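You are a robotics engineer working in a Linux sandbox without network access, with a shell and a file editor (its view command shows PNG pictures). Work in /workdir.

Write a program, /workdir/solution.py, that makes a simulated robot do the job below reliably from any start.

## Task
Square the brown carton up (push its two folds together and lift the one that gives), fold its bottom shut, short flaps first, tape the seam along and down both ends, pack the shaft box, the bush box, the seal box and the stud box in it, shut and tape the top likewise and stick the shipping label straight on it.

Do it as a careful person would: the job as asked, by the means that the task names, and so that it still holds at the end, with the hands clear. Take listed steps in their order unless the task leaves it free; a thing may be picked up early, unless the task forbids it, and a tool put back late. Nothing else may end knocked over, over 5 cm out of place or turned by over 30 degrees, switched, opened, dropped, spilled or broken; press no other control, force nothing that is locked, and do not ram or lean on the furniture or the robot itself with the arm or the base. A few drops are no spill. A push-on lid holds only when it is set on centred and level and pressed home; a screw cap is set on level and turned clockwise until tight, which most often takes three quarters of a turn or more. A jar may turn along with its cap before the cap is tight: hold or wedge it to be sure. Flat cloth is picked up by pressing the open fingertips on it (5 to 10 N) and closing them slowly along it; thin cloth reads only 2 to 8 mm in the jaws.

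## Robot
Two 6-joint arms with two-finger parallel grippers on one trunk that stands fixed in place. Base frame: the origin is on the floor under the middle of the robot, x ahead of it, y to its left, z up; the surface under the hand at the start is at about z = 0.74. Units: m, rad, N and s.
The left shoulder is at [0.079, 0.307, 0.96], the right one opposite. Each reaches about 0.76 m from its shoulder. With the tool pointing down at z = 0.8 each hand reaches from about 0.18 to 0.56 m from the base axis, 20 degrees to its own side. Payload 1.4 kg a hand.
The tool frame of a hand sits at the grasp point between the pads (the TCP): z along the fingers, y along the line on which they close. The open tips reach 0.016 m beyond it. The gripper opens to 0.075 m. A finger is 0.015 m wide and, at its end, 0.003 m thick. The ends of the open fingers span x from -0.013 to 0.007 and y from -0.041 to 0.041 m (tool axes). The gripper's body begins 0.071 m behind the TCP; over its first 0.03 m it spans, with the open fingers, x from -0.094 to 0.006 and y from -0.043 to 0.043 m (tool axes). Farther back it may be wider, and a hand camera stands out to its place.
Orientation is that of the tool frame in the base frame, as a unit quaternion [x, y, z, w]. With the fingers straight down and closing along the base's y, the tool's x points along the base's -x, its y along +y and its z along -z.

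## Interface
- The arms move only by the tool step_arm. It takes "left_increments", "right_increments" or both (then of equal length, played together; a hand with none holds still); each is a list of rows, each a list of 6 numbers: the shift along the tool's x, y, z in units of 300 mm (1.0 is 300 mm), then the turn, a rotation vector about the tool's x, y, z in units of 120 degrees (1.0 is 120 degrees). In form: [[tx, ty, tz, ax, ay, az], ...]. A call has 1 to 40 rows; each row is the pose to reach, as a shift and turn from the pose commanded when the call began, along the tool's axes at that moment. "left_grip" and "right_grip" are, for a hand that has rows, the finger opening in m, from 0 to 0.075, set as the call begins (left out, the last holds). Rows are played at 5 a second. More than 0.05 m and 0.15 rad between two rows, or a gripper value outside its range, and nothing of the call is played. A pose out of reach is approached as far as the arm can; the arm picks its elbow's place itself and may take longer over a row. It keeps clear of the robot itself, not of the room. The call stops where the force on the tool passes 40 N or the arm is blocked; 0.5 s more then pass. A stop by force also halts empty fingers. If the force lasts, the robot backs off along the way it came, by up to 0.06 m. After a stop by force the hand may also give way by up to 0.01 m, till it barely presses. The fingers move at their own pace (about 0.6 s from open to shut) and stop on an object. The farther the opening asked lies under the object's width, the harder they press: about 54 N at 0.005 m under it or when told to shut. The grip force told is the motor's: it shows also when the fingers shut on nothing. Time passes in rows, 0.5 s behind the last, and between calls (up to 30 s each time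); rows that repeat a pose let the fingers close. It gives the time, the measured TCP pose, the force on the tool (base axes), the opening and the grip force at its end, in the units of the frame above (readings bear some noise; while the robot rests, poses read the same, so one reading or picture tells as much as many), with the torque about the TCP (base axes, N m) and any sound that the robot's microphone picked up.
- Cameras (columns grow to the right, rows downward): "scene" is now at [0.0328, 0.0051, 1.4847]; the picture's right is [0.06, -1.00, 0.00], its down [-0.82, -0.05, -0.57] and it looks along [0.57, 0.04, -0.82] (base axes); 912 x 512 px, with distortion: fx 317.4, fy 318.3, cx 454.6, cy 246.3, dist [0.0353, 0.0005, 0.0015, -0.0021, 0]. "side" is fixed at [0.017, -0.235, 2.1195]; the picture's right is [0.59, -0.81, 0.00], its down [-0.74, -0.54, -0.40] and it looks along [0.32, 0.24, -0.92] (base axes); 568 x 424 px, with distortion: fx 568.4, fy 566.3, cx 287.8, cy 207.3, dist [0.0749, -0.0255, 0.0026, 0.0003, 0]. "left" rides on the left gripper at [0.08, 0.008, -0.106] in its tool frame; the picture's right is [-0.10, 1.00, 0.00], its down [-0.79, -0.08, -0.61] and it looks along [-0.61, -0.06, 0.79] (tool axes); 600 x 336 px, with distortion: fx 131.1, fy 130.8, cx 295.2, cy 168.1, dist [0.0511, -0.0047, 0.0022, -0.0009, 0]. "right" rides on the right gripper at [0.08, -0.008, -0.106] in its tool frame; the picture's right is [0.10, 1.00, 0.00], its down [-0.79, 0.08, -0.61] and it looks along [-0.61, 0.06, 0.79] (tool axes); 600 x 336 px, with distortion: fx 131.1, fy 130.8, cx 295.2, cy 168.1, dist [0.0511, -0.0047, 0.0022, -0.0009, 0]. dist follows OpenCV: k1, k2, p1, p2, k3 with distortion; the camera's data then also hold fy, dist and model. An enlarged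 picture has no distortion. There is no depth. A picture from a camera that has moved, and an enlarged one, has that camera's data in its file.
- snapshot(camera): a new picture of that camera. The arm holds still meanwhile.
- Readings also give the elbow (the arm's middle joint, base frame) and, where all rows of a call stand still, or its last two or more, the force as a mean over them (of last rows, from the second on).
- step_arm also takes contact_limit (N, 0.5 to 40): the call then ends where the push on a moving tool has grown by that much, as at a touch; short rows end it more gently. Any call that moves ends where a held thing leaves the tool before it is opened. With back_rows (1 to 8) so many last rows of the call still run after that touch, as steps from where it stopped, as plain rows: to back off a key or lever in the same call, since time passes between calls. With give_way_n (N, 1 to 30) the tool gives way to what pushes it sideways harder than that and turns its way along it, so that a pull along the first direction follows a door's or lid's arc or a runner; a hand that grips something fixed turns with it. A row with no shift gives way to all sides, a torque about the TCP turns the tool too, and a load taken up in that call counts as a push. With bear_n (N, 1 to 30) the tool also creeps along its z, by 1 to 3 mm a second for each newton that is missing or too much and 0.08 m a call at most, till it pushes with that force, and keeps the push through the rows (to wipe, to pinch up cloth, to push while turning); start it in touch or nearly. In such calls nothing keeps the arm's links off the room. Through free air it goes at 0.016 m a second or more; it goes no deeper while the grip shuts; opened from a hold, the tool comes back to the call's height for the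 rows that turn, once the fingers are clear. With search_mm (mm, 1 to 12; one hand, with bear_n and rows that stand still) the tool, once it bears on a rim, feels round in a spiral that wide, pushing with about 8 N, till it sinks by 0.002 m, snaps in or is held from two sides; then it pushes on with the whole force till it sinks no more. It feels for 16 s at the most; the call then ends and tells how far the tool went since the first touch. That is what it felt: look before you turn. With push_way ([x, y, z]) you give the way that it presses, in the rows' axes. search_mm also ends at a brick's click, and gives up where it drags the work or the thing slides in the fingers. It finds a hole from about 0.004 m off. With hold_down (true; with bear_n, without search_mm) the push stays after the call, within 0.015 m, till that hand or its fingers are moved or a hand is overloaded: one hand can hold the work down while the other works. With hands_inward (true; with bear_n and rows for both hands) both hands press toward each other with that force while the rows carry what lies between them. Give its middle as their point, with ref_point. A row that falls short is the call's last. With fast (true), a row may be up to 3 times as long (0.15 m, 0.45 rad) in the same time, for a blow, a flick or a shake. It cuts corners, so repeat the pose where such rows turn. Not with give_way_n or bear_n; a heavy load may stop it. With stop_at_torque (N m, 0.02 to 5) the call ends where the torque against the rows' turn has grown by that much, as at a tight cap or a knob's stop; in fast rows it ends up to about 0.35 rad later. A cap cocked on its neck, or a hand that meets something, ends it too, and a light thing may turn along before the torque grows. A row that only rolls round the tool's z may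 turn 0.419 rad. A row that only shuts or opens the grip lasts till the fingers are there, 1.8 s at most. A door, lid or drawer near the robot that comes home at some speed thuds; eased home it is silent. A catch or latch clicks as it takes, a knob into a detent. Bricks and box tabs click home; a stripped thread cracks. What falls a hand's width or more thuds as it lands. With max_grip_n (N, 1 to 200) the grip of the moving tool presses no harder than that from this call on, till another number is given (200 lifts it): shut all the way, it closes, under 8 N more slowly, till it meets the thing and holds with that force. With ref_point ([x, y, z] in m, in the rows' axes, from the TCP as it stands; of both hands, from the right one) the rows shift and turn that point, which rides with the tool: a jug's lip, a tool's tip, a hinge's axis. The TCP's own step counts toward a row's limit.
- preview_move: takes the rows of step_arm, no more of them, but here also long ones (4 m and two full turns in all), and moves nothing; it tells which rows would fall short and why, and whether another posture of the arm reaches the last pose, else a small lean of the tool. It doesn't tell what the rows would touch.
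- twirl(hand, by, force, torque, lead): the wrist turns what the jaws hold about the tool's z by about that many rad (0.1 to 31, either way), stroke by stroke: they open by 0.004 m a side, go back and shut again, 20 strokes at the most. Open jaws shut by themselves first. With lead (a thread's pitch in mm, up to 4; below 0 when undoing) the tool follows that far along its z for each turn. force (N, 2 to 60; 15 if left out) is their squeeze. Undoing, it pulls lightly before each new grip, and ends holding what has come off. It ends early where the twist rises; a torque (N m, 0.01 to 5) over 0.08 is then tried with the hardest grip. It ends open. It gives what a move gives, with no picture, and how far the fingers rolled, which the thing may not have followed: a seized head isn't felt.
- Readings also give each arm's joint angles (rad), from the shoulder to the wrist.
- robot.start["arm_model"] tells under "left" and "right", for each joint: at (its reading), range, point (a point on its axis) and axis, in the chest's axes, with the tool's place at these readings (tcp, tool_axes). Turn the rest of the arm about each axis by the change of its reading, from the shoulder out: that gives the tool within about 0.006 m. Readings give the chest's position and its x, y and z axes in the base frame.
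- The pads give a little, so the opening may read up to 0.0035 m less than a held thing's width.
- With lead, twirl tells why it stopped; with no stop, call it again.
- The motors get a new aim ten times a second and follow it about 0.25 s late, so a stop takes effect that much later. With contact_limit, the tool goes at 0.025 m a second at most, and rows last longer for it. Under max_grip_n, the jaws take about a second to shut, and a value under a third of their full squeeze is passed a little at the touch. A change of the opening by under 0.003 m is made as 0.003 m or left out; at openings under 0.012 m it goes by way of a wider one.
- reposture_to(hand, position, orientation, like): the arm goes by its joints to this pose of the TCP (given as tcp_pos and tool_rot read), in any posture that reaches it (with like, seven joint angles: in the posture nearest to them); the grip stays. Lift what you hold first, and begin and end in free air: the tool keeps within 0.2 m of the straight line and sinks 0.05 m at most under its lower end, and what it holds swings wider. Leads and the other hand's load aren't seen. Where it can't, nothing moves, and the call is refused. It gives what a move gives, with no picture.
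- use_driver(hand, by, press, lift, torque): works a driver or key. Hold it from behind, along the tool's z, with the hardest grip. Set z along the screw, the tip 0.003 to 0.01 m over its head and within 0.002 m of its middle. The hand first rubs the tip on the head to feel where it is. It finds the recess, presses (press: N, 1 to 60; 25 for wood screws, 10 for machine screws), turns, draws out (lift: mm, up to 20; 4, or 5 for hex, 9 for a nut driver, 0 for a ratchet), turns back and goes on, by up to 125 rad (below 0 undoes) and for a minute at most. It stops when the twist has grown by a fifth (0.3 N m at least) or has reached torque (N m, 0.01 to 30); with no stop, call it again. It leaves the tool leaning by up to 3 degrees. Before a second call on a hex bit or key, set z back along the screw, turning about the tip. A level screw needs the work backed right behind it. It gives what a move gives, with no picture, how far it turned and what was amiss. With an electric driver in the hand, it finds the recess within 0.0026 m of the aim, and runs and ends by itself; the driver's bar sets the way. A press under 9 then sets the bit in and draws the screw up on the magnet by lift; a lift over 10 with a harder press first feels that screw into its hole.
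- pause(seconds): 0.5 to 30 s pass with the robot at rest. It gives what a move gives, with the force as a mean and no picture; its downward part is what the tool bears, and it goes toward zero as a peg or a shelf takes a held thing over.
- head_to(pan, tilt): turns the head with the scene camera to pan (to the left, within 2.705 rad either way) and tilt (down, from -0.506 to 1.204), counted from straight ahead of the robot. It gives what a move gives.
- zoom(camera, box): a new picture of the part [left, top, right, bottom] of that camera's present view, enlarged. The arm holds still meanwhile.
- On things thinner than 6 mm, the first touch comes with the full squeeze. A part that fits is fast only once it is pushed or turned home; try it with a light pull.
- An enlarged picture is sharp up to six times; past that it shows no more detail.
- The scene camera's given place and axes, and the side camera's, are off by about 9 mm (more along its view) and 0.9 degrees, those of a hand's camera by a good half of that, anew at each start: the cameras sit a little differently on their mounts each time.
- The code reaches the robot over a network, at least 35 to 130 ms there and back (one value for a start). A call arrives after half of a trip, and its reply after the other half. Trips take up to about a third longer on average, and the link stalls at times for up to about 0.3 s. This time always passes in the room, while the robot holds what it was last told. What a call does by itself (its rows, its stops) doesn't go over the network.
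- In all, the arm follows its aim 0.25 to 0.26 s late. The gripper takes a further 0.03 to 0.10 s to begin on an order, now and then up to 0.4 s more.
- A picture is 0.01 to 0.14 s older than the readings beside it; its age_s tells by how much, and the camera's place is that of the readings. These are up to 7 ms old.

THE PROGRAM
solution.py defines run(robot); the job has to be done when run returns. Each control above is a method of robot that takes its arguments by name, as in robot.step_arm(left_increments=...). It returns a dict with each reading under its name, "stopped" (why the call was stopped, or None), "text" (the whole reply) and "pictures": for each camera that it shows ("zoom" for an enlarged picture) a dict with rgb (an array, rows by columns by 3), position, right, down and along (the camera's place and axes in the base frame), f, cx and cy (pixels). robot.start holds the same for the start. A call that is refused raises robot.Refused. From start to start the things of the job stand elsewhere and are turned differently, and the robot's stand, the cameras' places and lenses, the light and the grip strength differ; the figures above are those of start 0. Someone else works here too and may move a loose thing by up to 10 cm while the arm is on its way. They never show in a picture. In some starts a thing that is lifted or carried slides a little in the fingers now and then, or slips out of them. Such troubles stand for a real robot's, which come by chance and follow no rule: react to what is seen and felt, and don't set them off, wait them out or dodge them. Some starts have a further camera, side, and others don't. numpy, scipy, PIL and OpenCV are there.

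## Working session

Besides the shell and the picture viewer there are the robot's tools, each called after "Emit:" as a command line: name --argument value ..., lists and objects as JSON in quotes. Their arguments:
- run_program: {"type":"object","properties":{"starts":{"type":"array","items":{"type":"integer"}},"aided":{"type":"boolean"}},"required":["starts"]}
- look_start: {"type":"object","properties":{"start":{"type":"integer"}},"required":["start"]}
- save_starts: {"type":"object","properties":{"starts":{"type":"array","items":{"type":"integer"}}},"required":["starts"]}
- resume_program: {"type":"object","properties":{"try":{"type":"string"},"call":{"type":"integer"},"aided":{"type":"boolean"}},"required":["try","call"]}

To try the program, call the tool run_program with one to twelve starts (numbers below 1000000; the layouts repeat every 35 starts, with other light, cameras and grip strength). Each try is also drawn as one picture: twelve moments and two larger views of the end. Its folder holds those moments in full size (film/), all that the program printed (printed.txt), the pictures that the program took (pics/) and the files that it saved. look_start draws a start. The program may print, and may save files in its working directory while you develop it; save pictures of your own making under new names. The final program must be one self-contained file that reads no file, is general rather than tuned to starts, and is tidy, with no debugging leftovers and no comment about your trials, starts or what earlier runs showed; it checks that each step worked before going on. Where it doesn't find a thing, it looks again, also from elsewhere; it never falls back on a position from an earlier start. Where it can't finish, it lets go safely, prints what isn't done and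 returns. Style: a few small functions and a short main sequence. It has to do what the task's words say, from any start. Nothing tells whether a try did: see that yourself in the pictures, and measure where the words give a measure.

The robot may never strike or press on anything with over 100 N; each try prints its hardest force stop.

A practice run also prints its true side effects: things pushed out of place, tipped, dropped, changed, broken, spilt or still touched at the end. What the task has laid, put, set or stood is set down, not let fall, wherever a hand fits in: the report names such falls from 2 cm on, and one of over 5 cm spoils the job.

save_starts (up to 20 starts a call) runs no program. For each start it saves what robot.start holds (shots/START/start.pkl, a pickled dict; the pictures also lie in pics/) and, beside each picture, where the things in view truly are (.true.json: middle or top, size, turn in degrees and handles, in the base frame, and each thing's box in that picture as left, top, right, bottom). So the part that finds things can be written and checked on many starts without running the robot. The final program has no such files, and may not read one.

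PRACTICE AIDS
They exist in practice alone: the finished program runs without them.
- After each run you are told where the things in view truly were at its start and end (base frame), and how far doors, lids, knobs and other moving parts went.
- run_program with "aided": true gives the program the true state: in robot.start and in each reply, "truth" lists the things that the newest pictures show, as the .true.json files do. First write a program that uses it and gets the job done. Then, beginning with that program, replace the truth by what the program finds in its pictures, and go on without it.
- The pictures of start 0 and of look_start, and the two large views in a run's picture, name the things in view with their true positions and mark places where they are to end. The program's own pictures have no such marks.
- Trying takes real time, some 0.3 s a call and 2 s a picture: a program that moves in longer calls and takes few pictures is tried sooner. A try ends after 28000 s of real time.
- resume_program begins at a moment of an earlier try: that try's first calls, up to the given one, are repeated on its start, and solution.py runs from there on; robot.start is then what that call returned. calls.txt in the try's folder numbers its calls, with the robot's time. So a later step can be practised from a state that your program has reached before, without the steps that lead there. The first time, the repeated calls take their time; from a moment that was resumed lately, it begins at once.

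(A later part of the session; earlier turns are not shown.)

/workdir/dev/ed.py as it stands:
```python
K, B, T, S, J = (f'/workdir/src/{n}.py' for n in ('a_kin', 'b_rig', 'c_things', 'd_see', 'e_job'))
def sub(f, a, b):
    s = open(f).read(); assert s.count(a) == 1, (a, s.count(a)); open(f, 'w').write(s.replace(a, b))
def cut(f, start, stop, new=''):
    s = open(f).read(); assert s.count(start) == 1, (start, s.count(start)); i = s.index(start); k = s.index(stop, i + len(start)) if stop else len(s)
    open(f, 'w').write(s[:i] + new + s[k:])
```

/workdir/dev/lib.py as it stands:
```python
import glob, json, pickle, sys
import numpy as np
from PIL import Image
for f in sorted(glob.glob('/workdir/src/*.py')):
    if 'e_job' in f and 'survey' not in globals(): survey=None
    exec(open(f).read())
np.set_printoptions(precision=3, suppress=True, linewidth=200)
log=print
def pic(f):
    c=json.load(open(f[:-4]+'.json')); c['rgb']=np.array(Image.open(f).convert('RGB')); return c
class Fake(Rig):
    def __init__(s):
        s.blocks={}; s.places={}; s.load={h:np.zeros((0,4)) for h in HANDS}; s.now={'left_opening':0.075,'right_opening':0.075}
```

```bash
cd /workdir && cat dev/dry.py && cat dev/debug.py && cat build.py && cat /tmp/e2.py
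```

```text
"""dry.py [noise] layouts... : runs the job on an ideal robot and reports reach and clearance."""
import sys, time, traceback, inspect
exec(open('/workdir/dev/lib.py').read())
exec('def true_tube' + open('/workdir/dev/aid.py').read().split('def true_tube')[1].split('def true_pose')[0])
def true_pose(x): return flat(*x['centre'][:2], x['yaw'], x['foot_top_z'][0])
def show(T): return f'({T[0,3]:.2f},{T[1,3]:.2f},{yaw_of(T):.0f})'
LAY = pickle.load(open('/workdir/dev/layouts.pk', 'rb'))
class Robot:
    def __init__(s, start):
        s.start = start; s.T = {h: pose(start[h + '_tcp_pos'], Rotation.from_quat(start[h + '_tool_rot']).as_matrix()) for h in HANDS}
        s.open = {h: 0.075 for h in HANDS}; s.t = 0; s.width = 0; s.worst = {}; s.cpu = time.process_time()
    def reply(s):
        r = {'stopped': None, 'time': s.t}
        for h in HANDS: r.update({h + '_tcp_pos': s.T[h][:3, 3], h + '_tool_rot': Rotation.from_matrix(s.T[h][:3, :3]).as_quat(), h + '_opening': s.open[h]})
        return r
    def flag(s, what, v):
        who = [f.function for f in inspect.stack(0)[2:9] if f.function not in ('call', 'play', 'move', 'step_arm', 'track', 'shift', '<lambda>', 'grip', 'wrapped')][:2]
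        k = (what, '<'.join(who)); s.worst[k] = min(v, s.worst.get(k, 9))
    def step_arm(s, **a):
        rows = {}
        for h in HANDS:
            if h + '_grip' in a: s.open[h] = max(a[h + '_grip'], (s.width or 0.003) if a[h + '_grip'] == 0 else 0)
            if h + '_increments' not in a: continue
            inc = np.array(a[h + '_increments']); P = [s.T[h] @ pose(r[:3] * 0.3, Rotation.from_rotvec(r[3:] * np.radians(120)).as_matrix()) for r in inc]
            if any(d > 0.05 or g > 0.15 for d, g in map(gap, [s.T[h]] + P, P)): s.flag('STEP', -1)
            rows[h] = P; s.T[h] = P[-1]; n = len(P)
        balls = {}
        for h in HANDS:
            q = np.array([joints(h, T) for T in rows.get(h, [s.T[h]])]); balls[h] = arm_balls(h, q, s.rig.riding(h, s.open[h]))
            if h not in rows: continue
            m = np.minimum(q - LOW, HIGH - q).min(0)
            if m.min() < -0.03: s.flag(f'{h[0]} joint{m.argmin() + 1}', m.min())
            for name, bl in [('body', BODY)] + list(s.rig.blocks.items()):
                if name in ('carton', 'table') or name == s.target: continue
                c = clearance(balls[h], bl).min()
                if c < (-0.006 if name == 'body' else -0.002): s.flag(f'{h[0]} {name}', c)
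        c = min(clearance(balls['left'][min(i, len(balls['left']) - 1)][None], [], balls['right'][min(i, len(balls['right']) - 1)])[0] for i in range(0, n, 2))
        if c < 0.005: s.flag('arms', c)
        s.t += n / 5 + 0.6; return s.reply()
    def pause(s, seconds): s.t += seconds; return s.reply()
    def head_to(s, **a): s.t += 1; return s.reply()
def jitter(T, d, a): return pose(T[:3, 3] + NOISE * np.r_[RNG.uniform(-d, d, 2), 0], turn(Z, NOISE * RNG.uniform(-a, a)) @ T[:3, :3])
def find(rig, name): return note(rig, name, rig.places[name])
def has_moved(rig, hand, name): return False
def find_carton(rig, shape=None): shape = shape or rig.shape; rig.skew = 0; rig.flaps = find_flaps(rig, None, shape.split()[0]); return note(rig, 'carton', rig.places['carton'], shape)
def find_held_carton(rig, shape): return find_carton(rig, shape)
def is_taped(rig, end): find_carton(rig, end + ' shut'); return True
def stands_up(*a): return True
def how_it_lies(rig): return rig.shape
def label_waits(*a): return True
def is_packed(*a): return True
def taped_share(*a): return 1
def find_laid_label(rig, P): return P
def find_tube(rig): return note_tube(rig, rig.places['carton'], rig.shear)
def true_shear(rig): return rig.shear
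def find_roller(*a): return None
def find_packed(*a): pass
def find_flaps(rig, C, end): return dict(rig.__dict__.setdefault('bent', {}).get(end, dict(left=0, right=0, far=0, near=0)))
def _bent(rig, on, spans, *a):
    who = inspect.stack(0)[2]; end = who.frame.f_locals['end']; a = find_flaps(rig, None, end)
    a.update(dict(far=50, near=50) if 'long' in who.function else dict(left=90, right=90, near=27 * (end == 'top'))); rig.bent[end] = a
def turn_report(*a): pass
def tape_shot(*a): pass
def flaps(*a): pass
def truth(*a): pass
Rig.anchor = lambda s, h: s.adrift.discard(h)
Rig.allows = lambda *a: True
def span(rig): rig.sp = getattr(rig, 'sp', 0.1) - 0.002; return rig.sp
def roller_report(*a): return ''
def find_label(rig): return rig.places['label']
def find_held_label(rig, P): return P
def wrap_fn(name, before=None, after=None):
    f = globals()[name]
    def wrapped(rig, *a, **k):
        if before: before(rig, *a)
        r = f(rig, *a, **k)
        if after: after(rig, *a)
        return r
    globals()[name] = wrapped
def _p(rig, hand, name, grasp, width, *a): rig.robot.width = width; rig.robot.target = name; rig.robot.count[name] = rig.robot.count.get(name, 0) + 1
wrap_fn('pick', _p, lambda rig, *a: setattr(rig.robot, 'width', 0))
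wrap_fn('tape_right_end', lambda rig, *a: setattr(Rig, 'heard', property(lambda s: 'rip snap', lambda s, v: None)))
def _d(rig, start, goal, *a):
    rig.robot.count['drag'] = rig.robot.count.get('drag', 0) + 1; rig.places['carton'] = jitter(goal, 0.015, 3)
wrap_fn('drag', None, _d)
wrap_fn('turn_over', None, lambda rig, *a: rig.places.update(carton=jitter(rig.places['carton'], 0.008, 3)))
wrap_fn('bend', None, _bent)
Stroke.touch = lambda s, *a: s.roll(*a)
wrap_fn('crack_open', None, lambda rig, *a: setattr(rig, 'shear', 45))
wrap_fn('lift_fold', None, lambda rig, C, angles: setattr(rig, 'shear', min(90, angles[-1])))
wrap_fn('fold_short_flaps', None, lambda rig, *a: rig.places.update(carton=jitter(rig.places['carton'], 0.015, 3)))
if 'slide_box' in globals():
    def _s(rig, name, place, *a): os.environ.get('V') and print(' slide', name, show(rig.places[name]), show(place)); rig.robot.count['slide'] = rig.robot.count.get('slide', 0) + 1; note(rig, name, jitter(place, 0.01, 8))
    wrap_fn('slide_box', lambda rig, name, *a: setattr(rig.robot, 'target', name), _s)
wrap_fn('swing_poses_', None) if 0 else 0
wrap_fn('swing_to', lambda rig, *a: rig.robot.count.update(swing=rig.robot.count.get('swing', 0) + 1))
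wrap_fn('take_label', lambda rig, *a: setattr(rig.robot, 'target', 'feeder'))
def setup(s):
    start = pickle.load(open(f'/workdir/shots/{s}/start.pkl', 'rb')); robot = Robot(start); rig = robot.rig = Rig(robot); robot.target = None; robot.count = {}
    t = {k.replace('brown carton ', ''): v for k, v in LAY[s].items()}
    fs = glob.glob(f'/workdir/runs/064_start{s}/data.pk')
    if fs: T, d = pickle.load(open(fs[0], 'rb')); t.update({k.replace('brown carton ', ''): v for k, v in T.items()})
    near, right, left, foot, a, b = TABLES2[s]
    if s not in (0, 1, 2, 3, 4, 5, 7, 8, 10, 12, 13, 14, 19, 21, 23, 24, 25, 26, 34): right = left - 1.29; a, b = TABLES[s][4:] if s in TABLES else (-0.22, 0.22)
    if s == 18: foot, a, b = 0.656, -0.146, 0.274
    rig.table = block(pose(), [near, right, -2], [near + 0.7, left, 0]); rig.blocks['table'] = [block(pose(), [near - 0.02, right, 0.6], [1.2, left, TABLE])]
    rig.blocks['leaflet'] = [block(pose([foot - 0.005, 0, TABLE], turn(Y, 12)), [0, a - 0.01, 0], [0.12, b + 0.01, 0.29])]
    lb = t['shipping label']; rig.places['label'] = flat(*lb['centre'][:2], lb['yaw'] + 90, 0.815); note(rig, 'feeder', flat(*lb['centre'][:2], lb['yaw'] + 90) @ pose([0.026, 0, 0]))
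    f = true_tube(t); note_tube(rig, flat(*f['c'][:2], np.degrees(np.arctan2(-f['l'][0], f['l'][1]))) @ pose([0, 0.087, 0]), 0)
    rig.places['gun home'] = note(rig, 'gun', true_pose(t['red tape gun']) if 'red tape gun' in t else flat(lb['centre'][0] + 0.05, lb['centre'][1] + 0.17, 0))
    for b in BOXES: note(rig, b, true_pose(t[b]))
    rig.retire(); rig.shear = 0
    return rig
TABLES, TABLES2 = (pickle.load(open(f'/workdir/dev/tables{k}.pk', 'rb')) for k in ('', '2'))
import os
log = lambda *a: (a[0] == 'no way' or a[0] == 'left in the way' and a[1] or a[0] == 'label plan' and print(*a[:4], a[-1], end=' | ')) and print(*a)
if os.environ.get('NOLEAD'): STIFFNESS = STIFFNESS * 1000
if __name__ == '__main__':
    NOISE = float(sys.argv[1]); last = int(sys.argv[2])
    for s in map(int, sys.argv[3:]) if sys.argv[3:] else range(35):
        RNG = np.random.default_rng(s); t0 = time.process_time(); rig = setup(s); err = ''
        for i, (name, step) in list(enumerate(STEPS))[1:last + 1]:
            rig.robot.target = None
            try: step(rig)
            except Trouble as e: err = f'FAIL {i} {e} @' + '<'.join(f.name for f in traceback.extract_tb(e.__traceback__)[::-1][:4] if f.name != 'wrapped'); break
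        R = rig.robot
        print(s, f't {R.t:.0f} cpu {time.process_time() - t0:.0f}', {k[:4]: v for k, v in R.count.items()}, *(show(rig.places[k]) for k in ('squaring', 'station', 'bench', 'bottom taping') if k in rig.places), err,
              '; '.join(f'{k[0]} {v:.3f} {k[1]}' for k, v in R.worst.items()), flush=True)


# ---- development only
import pickle, time, traceback
from PIL import Image
np.set_printoptions(precision=3, suppress=True, linewidth=200)
T0, CAP = time.time(), 4800
def log(*a): print(*a, file=open('o.txt', 'a'))
def shot(rig, name, camera='scene'):
    Image.fromarray(rig.call('snapshot', camera=camera)['pictures'][camera]['rgb']).save(name + '.png')
_call = Rig.call
def call(self, name, **k):
    if time.time() - T0 > CAP: raise SystemExit
    self.n = getattr(self, 'n', 0) + 1; r = _call(self, name, **k)
    for camera, picture in (r.get('pictures') or {}).items():
        self.picture = picture
        if camera == 'left': self.left_picture = picture
    short = [v for a, v in r.items() if 'out of reach' in a]
    if r.get('stopped') or short: log('  STOP', self.n, str(r['stopped'])[:100], [x[:100] for x in short])
    return r
Rig.call = call
def keep_case(rig, name, picture, extra=None):
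    with open('cases.pk', 'ab') as f: pickle.dump((name, rig.n, picture, dict(getattr(rig, 'seen', {})), {h: (rig.at(h), rig.opening(h)) for h in HANDS}, extra, (rig.mount, rig.grey)), f)
def keep_match(looks, view, values, quality, shown):
    name = next(k for k, v in LOOKS.items() if v is looks); keep_case(RIG, 'fit ' + name, RIG.picture, (values, quality, shown)); return f'{name} @{RIG.n}'
def keep_plate(*a): return ''
for _name in ('truth', 'flaps', 'true_shear', 'turn_report', 'roller_report'): globals().setdefault(_name, lambda *a: '')
def run(robot):
    try: run_(robot)
    except SystemExit: log('TIME CAP')
def run_(robot):
    global STEPS, RIG
    RIG = rig = Rig(robot); states = {}
    if 'choose' in globals(): STEPS = choose(rig) or STEPS
    if FROM:
        states = {k: v for k, v in pickle.load(open(f'/workdir/runs/{FROM}/steps.pk', 'rb')).items() if k <= FIRST}
        state = pickle.loads(states[FIRST]); state['now'].update(rig.now); rig.__dict__.update(state)
    def keep(i):
        states[i] = pickle.dumps({**{k: v for k, v in rig.__dict__.items() if k not in ('robot', 'picture', 'left_picture')}, 'now': {k: v for k, v in rig.now.items() if k not in ('pictures', 'text')}})
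        pickle.dump(states, open('steps.pk', 'wb'))
    for i, (name, step) in list(enumerate(STEPS))[FIRST:LAST + 1]:
        keep(i); log(f'== {i} {name}: call {getattr(rig, "n", 0)} t {rig.now["time"]:.0f} cpu {time.process_time():.0f} real {time.time() - T0:.0f}')
        try: attempt(rig, step)
        except Exception:
            log(traceback.format_exc()[-900:]); shot(rig, f'fail{i}')
            try: let_go(rig)
            except Exception: log(traceback.format_exc()[-400:]); return
            if i < 9 or time.time() - T0 > 5000 or 'truth' not in robot.start: return
    keep(i + 1); log(f'== {i + 1} end: call {rig.n} t {rig.now["time"]:.0f} real {time.time() - T0:.0f}')
    if 'extra' in globals(): extra(rig)
IDS = {0: (0.715, 0.474), 1: (0.628, 0.256), 2: (0.681, 0.296), 3: (0.618, 0.419), 4: (0.514, 0.372), 5: (0.657, 0.217), 6: (0.479, 0.432), 7: (0.678, 0.203), 8: (0.653, 0.43), 9: (0.573, 0.331), 10: (0.731, 0.395), 11: (0.6, 0.187), 12: (0.474, 0.52), 13: (0.656, 0.513), 14: (0.576, 0.382), 15: (0.595, 0.473), 16: (0.575, 0.201), 17: (0.651, 0.368), 18: (0.563, 0.183), 19: (0.605, 0.214), 20: (0.662, 0.332), 21: (0.704, 0.321), 22: (0.412, 0.265), 23: (0.738, 0.358), 24: (0.559, 0.278), 25: (0.53, 0.38), 26: (0.72, 0.479), 27: (0.393, 0.534), 28: (0.616, 0.397), 29: (0.576, 0.41), 30: (0.654, 0.459), 31: (0.648, 0.315), 32: (0.541, 0.229), 33: (0.555, 0.318), 34: (0.573, 0.582)}
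def layout(rig):
    c = truth(rig)['shaft box']['centre'][:2]; return min(IDS, key=lambda s: np.hypot(*np.subtract(IDS[s], c)))
"""build.py final | [aid] [RUN FIRST] [to LAST] [+file]"""
import sys, glob, pickle, re
a = sys.argv[1:]
parts = sorted(glob.glob('/workdir/src/*.py'))
text = lambda fs: ''.join(open(f).read() for f in fs)
if a == ['final']:
    s = re.sub(r'^ *log\(.*\n', '', text(parts), flags=re.M)
else:
    extra = [x[1:] for x in a if x[0] == '+']; a = [x for x in a if x[0] != '+']
    aid = 'aid' in a; a = [x for x in a if x != 'aid']; last = 99
    if 'to' in a: last = int(a[a.index('to') + 1]); a = a[:a.index('to')]
    run = (a[0] if '_' in a[0] else glob.glob(f'/workdir/runs/{int(a[0]):03d}_*')[0].split('/')[-1]) if a else None; first = int(a[1]) if a else 0
    k = next(i for i, f in enumerate(parts) if 'e_job' in f)
    s = text(parts[:k] + ['/workdir/dev/aid.py'] * aid + parts[k:] + ['/workdir/dev/debug.py'] + extra) + f'FROM, FIRST, LAST = {run!r}, {first}, min({last}, len(STEPS) - 1)\n'
    if run: print(run, 'call', pickle.loads(pickle.load(open(f'/workdir/runs/{run}/steps.pk', 'rb'))[first])['n'])
open('/workdir/solution.py', 'w').write(s); compile(s, 'solution.py', 'exec')
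exec(open('/workdir/dev/ed.py').read())
# order of the long flaps
cut(J, "# Over the boxes the short flaps may stand a little proud", "def long_flap_azimuth", "")
sub(J, '''def long_flap_azimuth(rig, C, end, ignore=()):
    """The room that the hands have at the long flaps, and from where the left one best comes."""
    first, second = BENDERS[end]

''', '''def long_flap_azimuth(rig, C, end, ignore=(), first='left', second='right'):
    """The room that the hands have at the long flaps, and from where the left one best comes."""
''')
sub(J, '''def bend_long_flaps(rig, C, end, angles, again):
    """Bends one long flap down after the other, and the other hand keeps the carton from sliding away.

    When this is done again, that hand bears down harder and farther from the flap's edge."""''', '''def bend_long_flaps(rig, C, end, angles, tries):
    """Bends one long flap down after the other, and the other hand keeps the carton from sliding away.

    When this is done again, that hand bears down harder and farther from the flap's edge. If over the boxes the far flap
    keeps catching on a short one, the near flap goes first, which presses the short ones down."""''')
sub(J, "    azimuth, (first, second), down = long_flap_azimuth(rig, C, end)[1], BENDERS[end], 15 if again else 11\n",
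       "    first, second = ('right', 'left') if end == 'top' and tries > 1 and angles['left'] < 30 else ('left', 'right')\n"
       "    azimuth, again = long_flap_azimuth(rig, C, end, (), first, second)[1], tries > 0\n    down = 15 if again else 11\n")
sub(J, "'right': rig.flaps['near']}, tries > 0)", "'right': rig.flaps['near']}, tries)")
# the roller comes straight down before it bears
sub(J, '''    def touch(self, along, up, tilt, push):''', '''    def feel(self, *at):
        """Goes toward a place that may lie inside the carton, without pulling any harder for falling short."""
        pull = self.pull.copy()
        self.roll(*at)
        self.pull = pull

    def touch(self, along, up, tilt, push):''')
sub(J, "    stroke.touch(-0.109, 0.0125, -3, (0, -7))\n", "    stroke.feel(-0.109, 0, -3)\n    stroke.touch(-0.109, 0.0125, -3, (0, -7))\n")
# where a dragged carton is looked for
sub(J, "    slide(rig, paths, down, 4.5)\n", "    slide(rig, paths, down, 4.5)\n    rig.places['carton'] = between(start, goal, 0.9)\n")
sub(J, "    drag(rig, C, goal, points, 7 + 2", "    drag(rig, C @ pose(R=turn(Z, 180 * (yaw_of(C) > yaw_of(goal) + 90))), goal, points, 7 + 2")
# the hold on the long flaps is checked
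cut(J, "def bring_gun(rig, end):", "def tape_right_end", '''def hold_flaps(rig, end):
    """Presses a long flap down with each left fingertip; the near flap, which stays in sight, tells if one has gone between them."""
    across = np.clip(-rig.astray, -0.011, 0.011)
    for _ in range(3):
        C = find_carton(rig, end + ' ajar')
        hold_down(rig, C, end, (across, *FIRST_HOLD[1:]), CLOSING, [0, -3, -14])
        seen = LOOKS[end + ' ajar'].check(rig, C, 0.3)
        if seen.quality < 0.65 or seen.bends[-1] > 77:
            return note(rig, 'carton', seen.place if seen.quality > 0.65 else C, end + ' shut')
        log('REHOLD', seen.bends)
        across += 0.009 if seen.bends[-1] > 65 else -0.009
        rig.insist({'left': press_on(C, end, across, *FIRST_HOLD[1:], CLOSING[0][0])}, 0.015)
        rig.retire('left')
    raise Trouble('the long flaps could not be held down')


def bring_gun(rig, end):
    """Holds the long flaps down with the left hand and brings the gun over the carton's right end."""
    take_gun(rig, TAPING_GRASP)
    hold_flaps(rig, end)
    C = find_held_carton(rig, end + ' shut')
    rig.travel('right', gun_on(C, end, -0.15, 0.05, -3), step=0.035)
    return Stroke(rig, C, end)


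''')
sub(J, "            return note(rig, 'carton', seen.place if seen.quality > 0.65 else C, end + ' shut')\n", "            return\n")
sub(J, "FIRST_HOLD = (0, 0.088, aim(-90, 34))\n", "FIRST_HOLD = (0, 0.088, aim(-90, 34))\nCLOSING = ((0.085, 0.075), (0.048, 0.075), (0.034, 0.073), (0.024, 0.063), (0.014, 0.056), (0.005, 0.051))\n")
# a finger that lands on the thing
sub(J, '''    rig.track({hand: [moved(behind, above - 0.015 * Z), behind] + [T] * gun}, cap=3)
    rig.grip(hand, 0, force)
''', '''    for aside in (0, 0, 0.012, -0.012):
        over, low = (moved(behind, aside * T[:3, 1] + up) for up in (above - 0.015 * Z, 0))
        rig.track({hand: [over, low]}, cap=3)
        if rig.at(hand)[2, 3] < low[2, 3] + 0.016:
            break
        log('LANDED', name, aside, rig.at(hand)[2, 3] - low[2, 3])
        rig.insist({hand: over})
        rig.grip(hand, 0.075)
    else:
        return False
    if gun:
        rig.track({hand: moved(T, aside * T[:3, 1])}, cap=3)
    rig.grip(hand, 0, force)
''')
sub(J, '''lifts it a little; False if the jaws missed it."""''', '''lifts it a little; False if the jaws missed it.

    If a finger comes down on the thing, the jaws open wide and then go a little aside."""''')
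```

```bash
cd /workdir && sed -i 's/^def stands_up(\*a): return True/def stands_up(*a): return True\nLooks.check = lambda *a: Sighting(1, None, [0, 90, 90, 90, 90])/' dev/dry.py && grep -n "^Sighting\|class Sighting" -A2 src/*.py; (timeout 150 python3 dev/dry.py 1 18 24 > /tmp/d1.txt 2>&1 &) ; timeout 150 python3 dev/dry.py 1 18 12 > /tmp/d2.txt 2>&1; sleep 3; cat /tmp/d1.txt /tmp/d2.txt
```

```text
src/d_see.py:260:Sighting = namedtuple('Sighting', 'quality place bends')
src/d_see.py-261-
src/d_see.py-262-
label plan 20 45 90 30 | 24 t 1061 cpu 45 {'gun': 6, 'shaf': 2, 'drag': 3, 'bush': 2, 'seal': 2, 'swin': 2, 'slid': 1, 'stud': 1} (0.42,0.15,11) (0.44,0.03,4) (0.44,0.03,4) (0.42,-0.09,53)  l body -0.010 slide<slide_box
label plan 50 -45 -90 30 | 12 t 1135 cpu 49 {'gun': 6, 'seal': 2, 'drag': 6, 'shaf': 2, 'bush': 2, 'swin': 2, 'stud': 1} (0.42,0.12,5) (0.43,0.03,5) (0.43,0.03,5) (0.42,-0.09,53)  arms -0.005 insist<roll
```

```bash
cd /workdir && grep -n "def pick" -A48 src/*e_job* | cut -d- -f2- | head -80; grep -n "def hold_down" -A25 src/*e_job* | head -50; grep -n "    def check" -A22 src/*.py | cut -c1-220; grep -n "def attempt" -A60 src/*e_job* | cut -c1-200
```

```text
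5:def pick(rig, hand, name, grasp, width, force):
    """Takes a thing by this grasp (a pose in its frame) and lifts it a little; False if the jaws missed it.

    If a finger comes down on the thing, the jaws open wide and then go a little aside."""
    place, gun = rig.places[name], name == 'gun'
    T, above = place @ grasp, (0.07 if gun else 0.055) * Z
    behind = moved(T, -0.022 * gun * place[:3, 0])
    rig.travel(hand, moved(behind, above), min(0.075, width + 0.03))
    if has_moved(rig, hand, name):
        return False
    for aside in (0, 0, 0.012, -0.012):
        over, low = (moved(behind, aside * T[:3, 1] + up) for up in (above - 0.015 * Z, 0))
        rig.track({hand: [over, low]}, cap=3)
        if rig.at(hand)[2, 3] < low[2, 3] + 0.016:
            break
        log('LANDED', name, aside, rig.at(hand)[2, 3] - low[2, 3])
        rig.insist({hand: over})
        rig.grip(hand, 0.075)
    else:
        return False
    if gun:
        rig.track({hand: moved(T, aside * T[:3, 1])}, cap=3)
    rig.grip(hand, 0, force)
    rig.shift(**{hand: above - 0.017 * Z})
    if abs(rig.opening(hand) - width) > 0.007:
        rig.move({hand: T})
        rig.grip(hand, 0.075)
        rig.shift(**{hand: above})
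        return False
    rig.holds[hand], rig.grasps[hand], rig.load[hand] = name, grasp, balls_of(name, np.linalg.inv(grasp))
    del rig.blocks[name]
    return True


def persist(rig, action):
    """Does something with a thing in the hand, and begins anew if the thing slips out."""
    for _ in range(4):
        try:
            return action()
        except Slipped as slip:
            print(slip)
            rig.withdraw()
            find(rig, slip.name)
    raise Trouble('a thing kept slipping from the fingers')


def release(rig, hand, place, spread=0.03):
    name = rig.holds.pop(hand)
    rig.grip(hand, min(0.075, rig.opening(hand) + spread))
768:def hold_down(rig, C, end, hold, stages, push):
769-    """Presses on the top with both left fingers, through stages of height and opening, and gives the hand's pose."""
770-    rig.travel('left', press_on(C, end, *hold, stages[0][0]), stages[0][1])
771-    for up, opening in stages[1:]:
772-        rig.track({'left': press_on(C, end, *hold, up)}, cap=12, grip={'left': opening})
773-    rig.move({'left': pushing('left', press_on(C, end, *hold, 0.003), C[:3, :3] @ push)}, 0.01)
774-    log('hold', tip_of(rig.at('left'))[2] - C[2, 3] - CREASE[end] - 0.0035, rig.force('left'), flaps(truth(rig)))
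775-    return press_on(C, end, *hold, 0.003)
776-
777-
778-class Stroke:
779-    """The roller's run over the carton; what it touches and what the camera sees tell how far, in the gun's frame, it is off its readings."""
780-
781-    def __init__(self, rig, C, end):
782-        self.rig, self.C, self.end = rig, C, end
783-        self.error, self.doubt = np.zeros(3), 0.015 ** 2 * np.eye(3)
784-        self.sag, self.pull, self.across, self.brace = np.zeros(6), np.zeros(3), 0.0, None
785-
786-    def seam(self):
787-        return moved(self.C, (CREASE[self.end] + 0.0035) * Z)
788-
789-    def gun(self):
790-        return self.rig.at('right') @ np.linalg.inv(TAPING_GRASP)
791-
792-    def place(self):
793-        """Where the roller's middle is, across, along and above the seam."""
src/b_rig.py:64:    def check_holds(self):
src/b_rig.py-65-        for hand in self.holds:
src/b_rig.py-66-            if self.opening(hand) < 0.012:
src/b_rig.py-67-                self.load[hand] = NOTHING
src/b_rig.py-68-                raise Slipped(self.holds.pop(hand))
src/b_rig.py-69-
src/b_rig.py-70-    def insist(self, goals, step, grip=None):
src/b_rig.py-71-        """A move that goes on where a stop has cut it short, as card that slips along the fingers does."""
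src/b_rig.py-72-        return self.move(goals, step, grip) or any(self.rest and self.move(self.rest, 1.5 * step) for _ in range(3))
src/b_rig.py-73-
src/b_rig.py-74-    def move(self, goals, step=0.025, grip=None, wait=0, **options):
src/b_rig.py-75-        """Straight moves through the poses that goals gives for each hand, the hands in step."""
src/b_rig.py-76-        goals = {hand: [self.told[hand]] + [within(hand, T) for T in np.reshape(poses, (-1, 4, 4))] for hand, poses in goals.items()}
src/b_rig.py-77-        rows = {hand: [] for hand in goals}
src/b_rig.py-78-        for legs in zip(*(zip(poses, poses[1:]) for poses in goals.values())):
src/b_rig.py-79-            count = int(max(max(d / step, a / min(0.12, 6 * step)) for d, a in (gap(*leg) for leg in legs))) + 1
src/b_rig.py-80-            for hand, leg in zip(goals, legs):
src/b_rig.py-81-                rows[hand] += [between(*leg, (i + 1) / count) for i in range(count)]
src/b_rig.py-82-        return self.play({hand: poses + poses[-1:] * wait for hand, poses in rows.items()}, grip, **options)
src/b_rig.py-83-
src/b_rig.py-84-    def shift(self, step=0.02, **shifts):
src/b_rig.py-85-        """Moves hands from where they truly are, which ends any push."""
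src/b_rig.py-86-        self.slacken(*shifts)
--
src/d_see.py:287:    def check(self, rig, place, *options):
src/d_see.py-288-        return self.match(look(rig, put(place, self.middle), self.radius), place, *options)
src/d_see.py-289-
src/d_see.py-290-    def likely_places(self, view, z):
src/d_see.py-291-        """The places at this height that look most like the thing, the best first."""
src/d_see.py-292-        mask, points = view.plan(self.signs(view) > 0.5, z + self.middle[2])
src/d_see.py-293-        faces = self.shape(*self.bends[0]) - self.middle
src/d_see.py-294-        half, scores = int(np.linalg.norm(faces[..., :2], axis=-1).max() / 0.004) + 5, 0
src/d_see.py-295-        for yaw in range(0, self.period, 15):
src/d_see.py-296-            inside = np.zeros((2 * half + 1,) * 2, np.uint8)
src/d_see.py-297-            for corners in put(flat(0, 0, yaw), faces)[..., 1::-1]:
src/d_see.py-298-                cv2.fillConvexPoly(inside, np.int32(np.round(half + corners / 0.004)), 1)
src/d_see.py-299-            kernel = 2.0 * inside - cv2.dilate(inside, np.ones((7, 7)))
src/d_see.py-300-            scores = np.maximum(scores, cv2.filter2D(np.float32(mask), -1, kernel, borderType=cv2.BORDER_CONSTANT))
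src/d_see.py-301-        least = max(6, 0.1 * scores.max())
src/d_see.py-302-        while scores.max() > least:
src/d_see.py-303-            point = points[np.unravel_index(scores.argmax(), scores.shape)]
src/d_see.py-304-            scores[np.linalg.norm(points - point, axis=-1) < 0.6 * self.radius] = 0
src/d_see.py-305-            yield point
src/d_see.py-306-
src/d_see.py-307-    def sightings(self, rig, name, guess, z):
src/d_see.py-308-        """Looks where the thing should be, then again with the arms aside, then all over the table, then with the head turned."""
src/d_see.py-309-        if guess is not None:
1382:def attempt(rig, step):
1383-    """Does a step; after trouble the hands are taken aside and it is begun anew, twice at the most."""
1384-    for _ in range(2):
1385-        try:
1386-            return step(rig)
1387-        except Trouble as trouble:
1388-            print(f'Once more: {trouble}.')
1389-            log('RETRY', rig.n, trouble, shot(rig, f'retry{rig.n}'))
1390-            let_go(rig)
1391-    return step(rig)
1392-
1393-
1394-def run(robot):
1395-    rig = Rig(robot)
1396-    for number, (_, step) in enumerate(STEPS):
1397-        try:
1398-            attempt(rig, step)
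1399-        except (Trouble, robot.Refused) as trouble:
1400-            print(f'Gave up: {trouble}. Not done: ' + ', '.join(name for name, _ in STEPS[number:]) + '.')
1401-            return let_go(rig)
1402-    print('The carton is packed, taped and labelled.')
```

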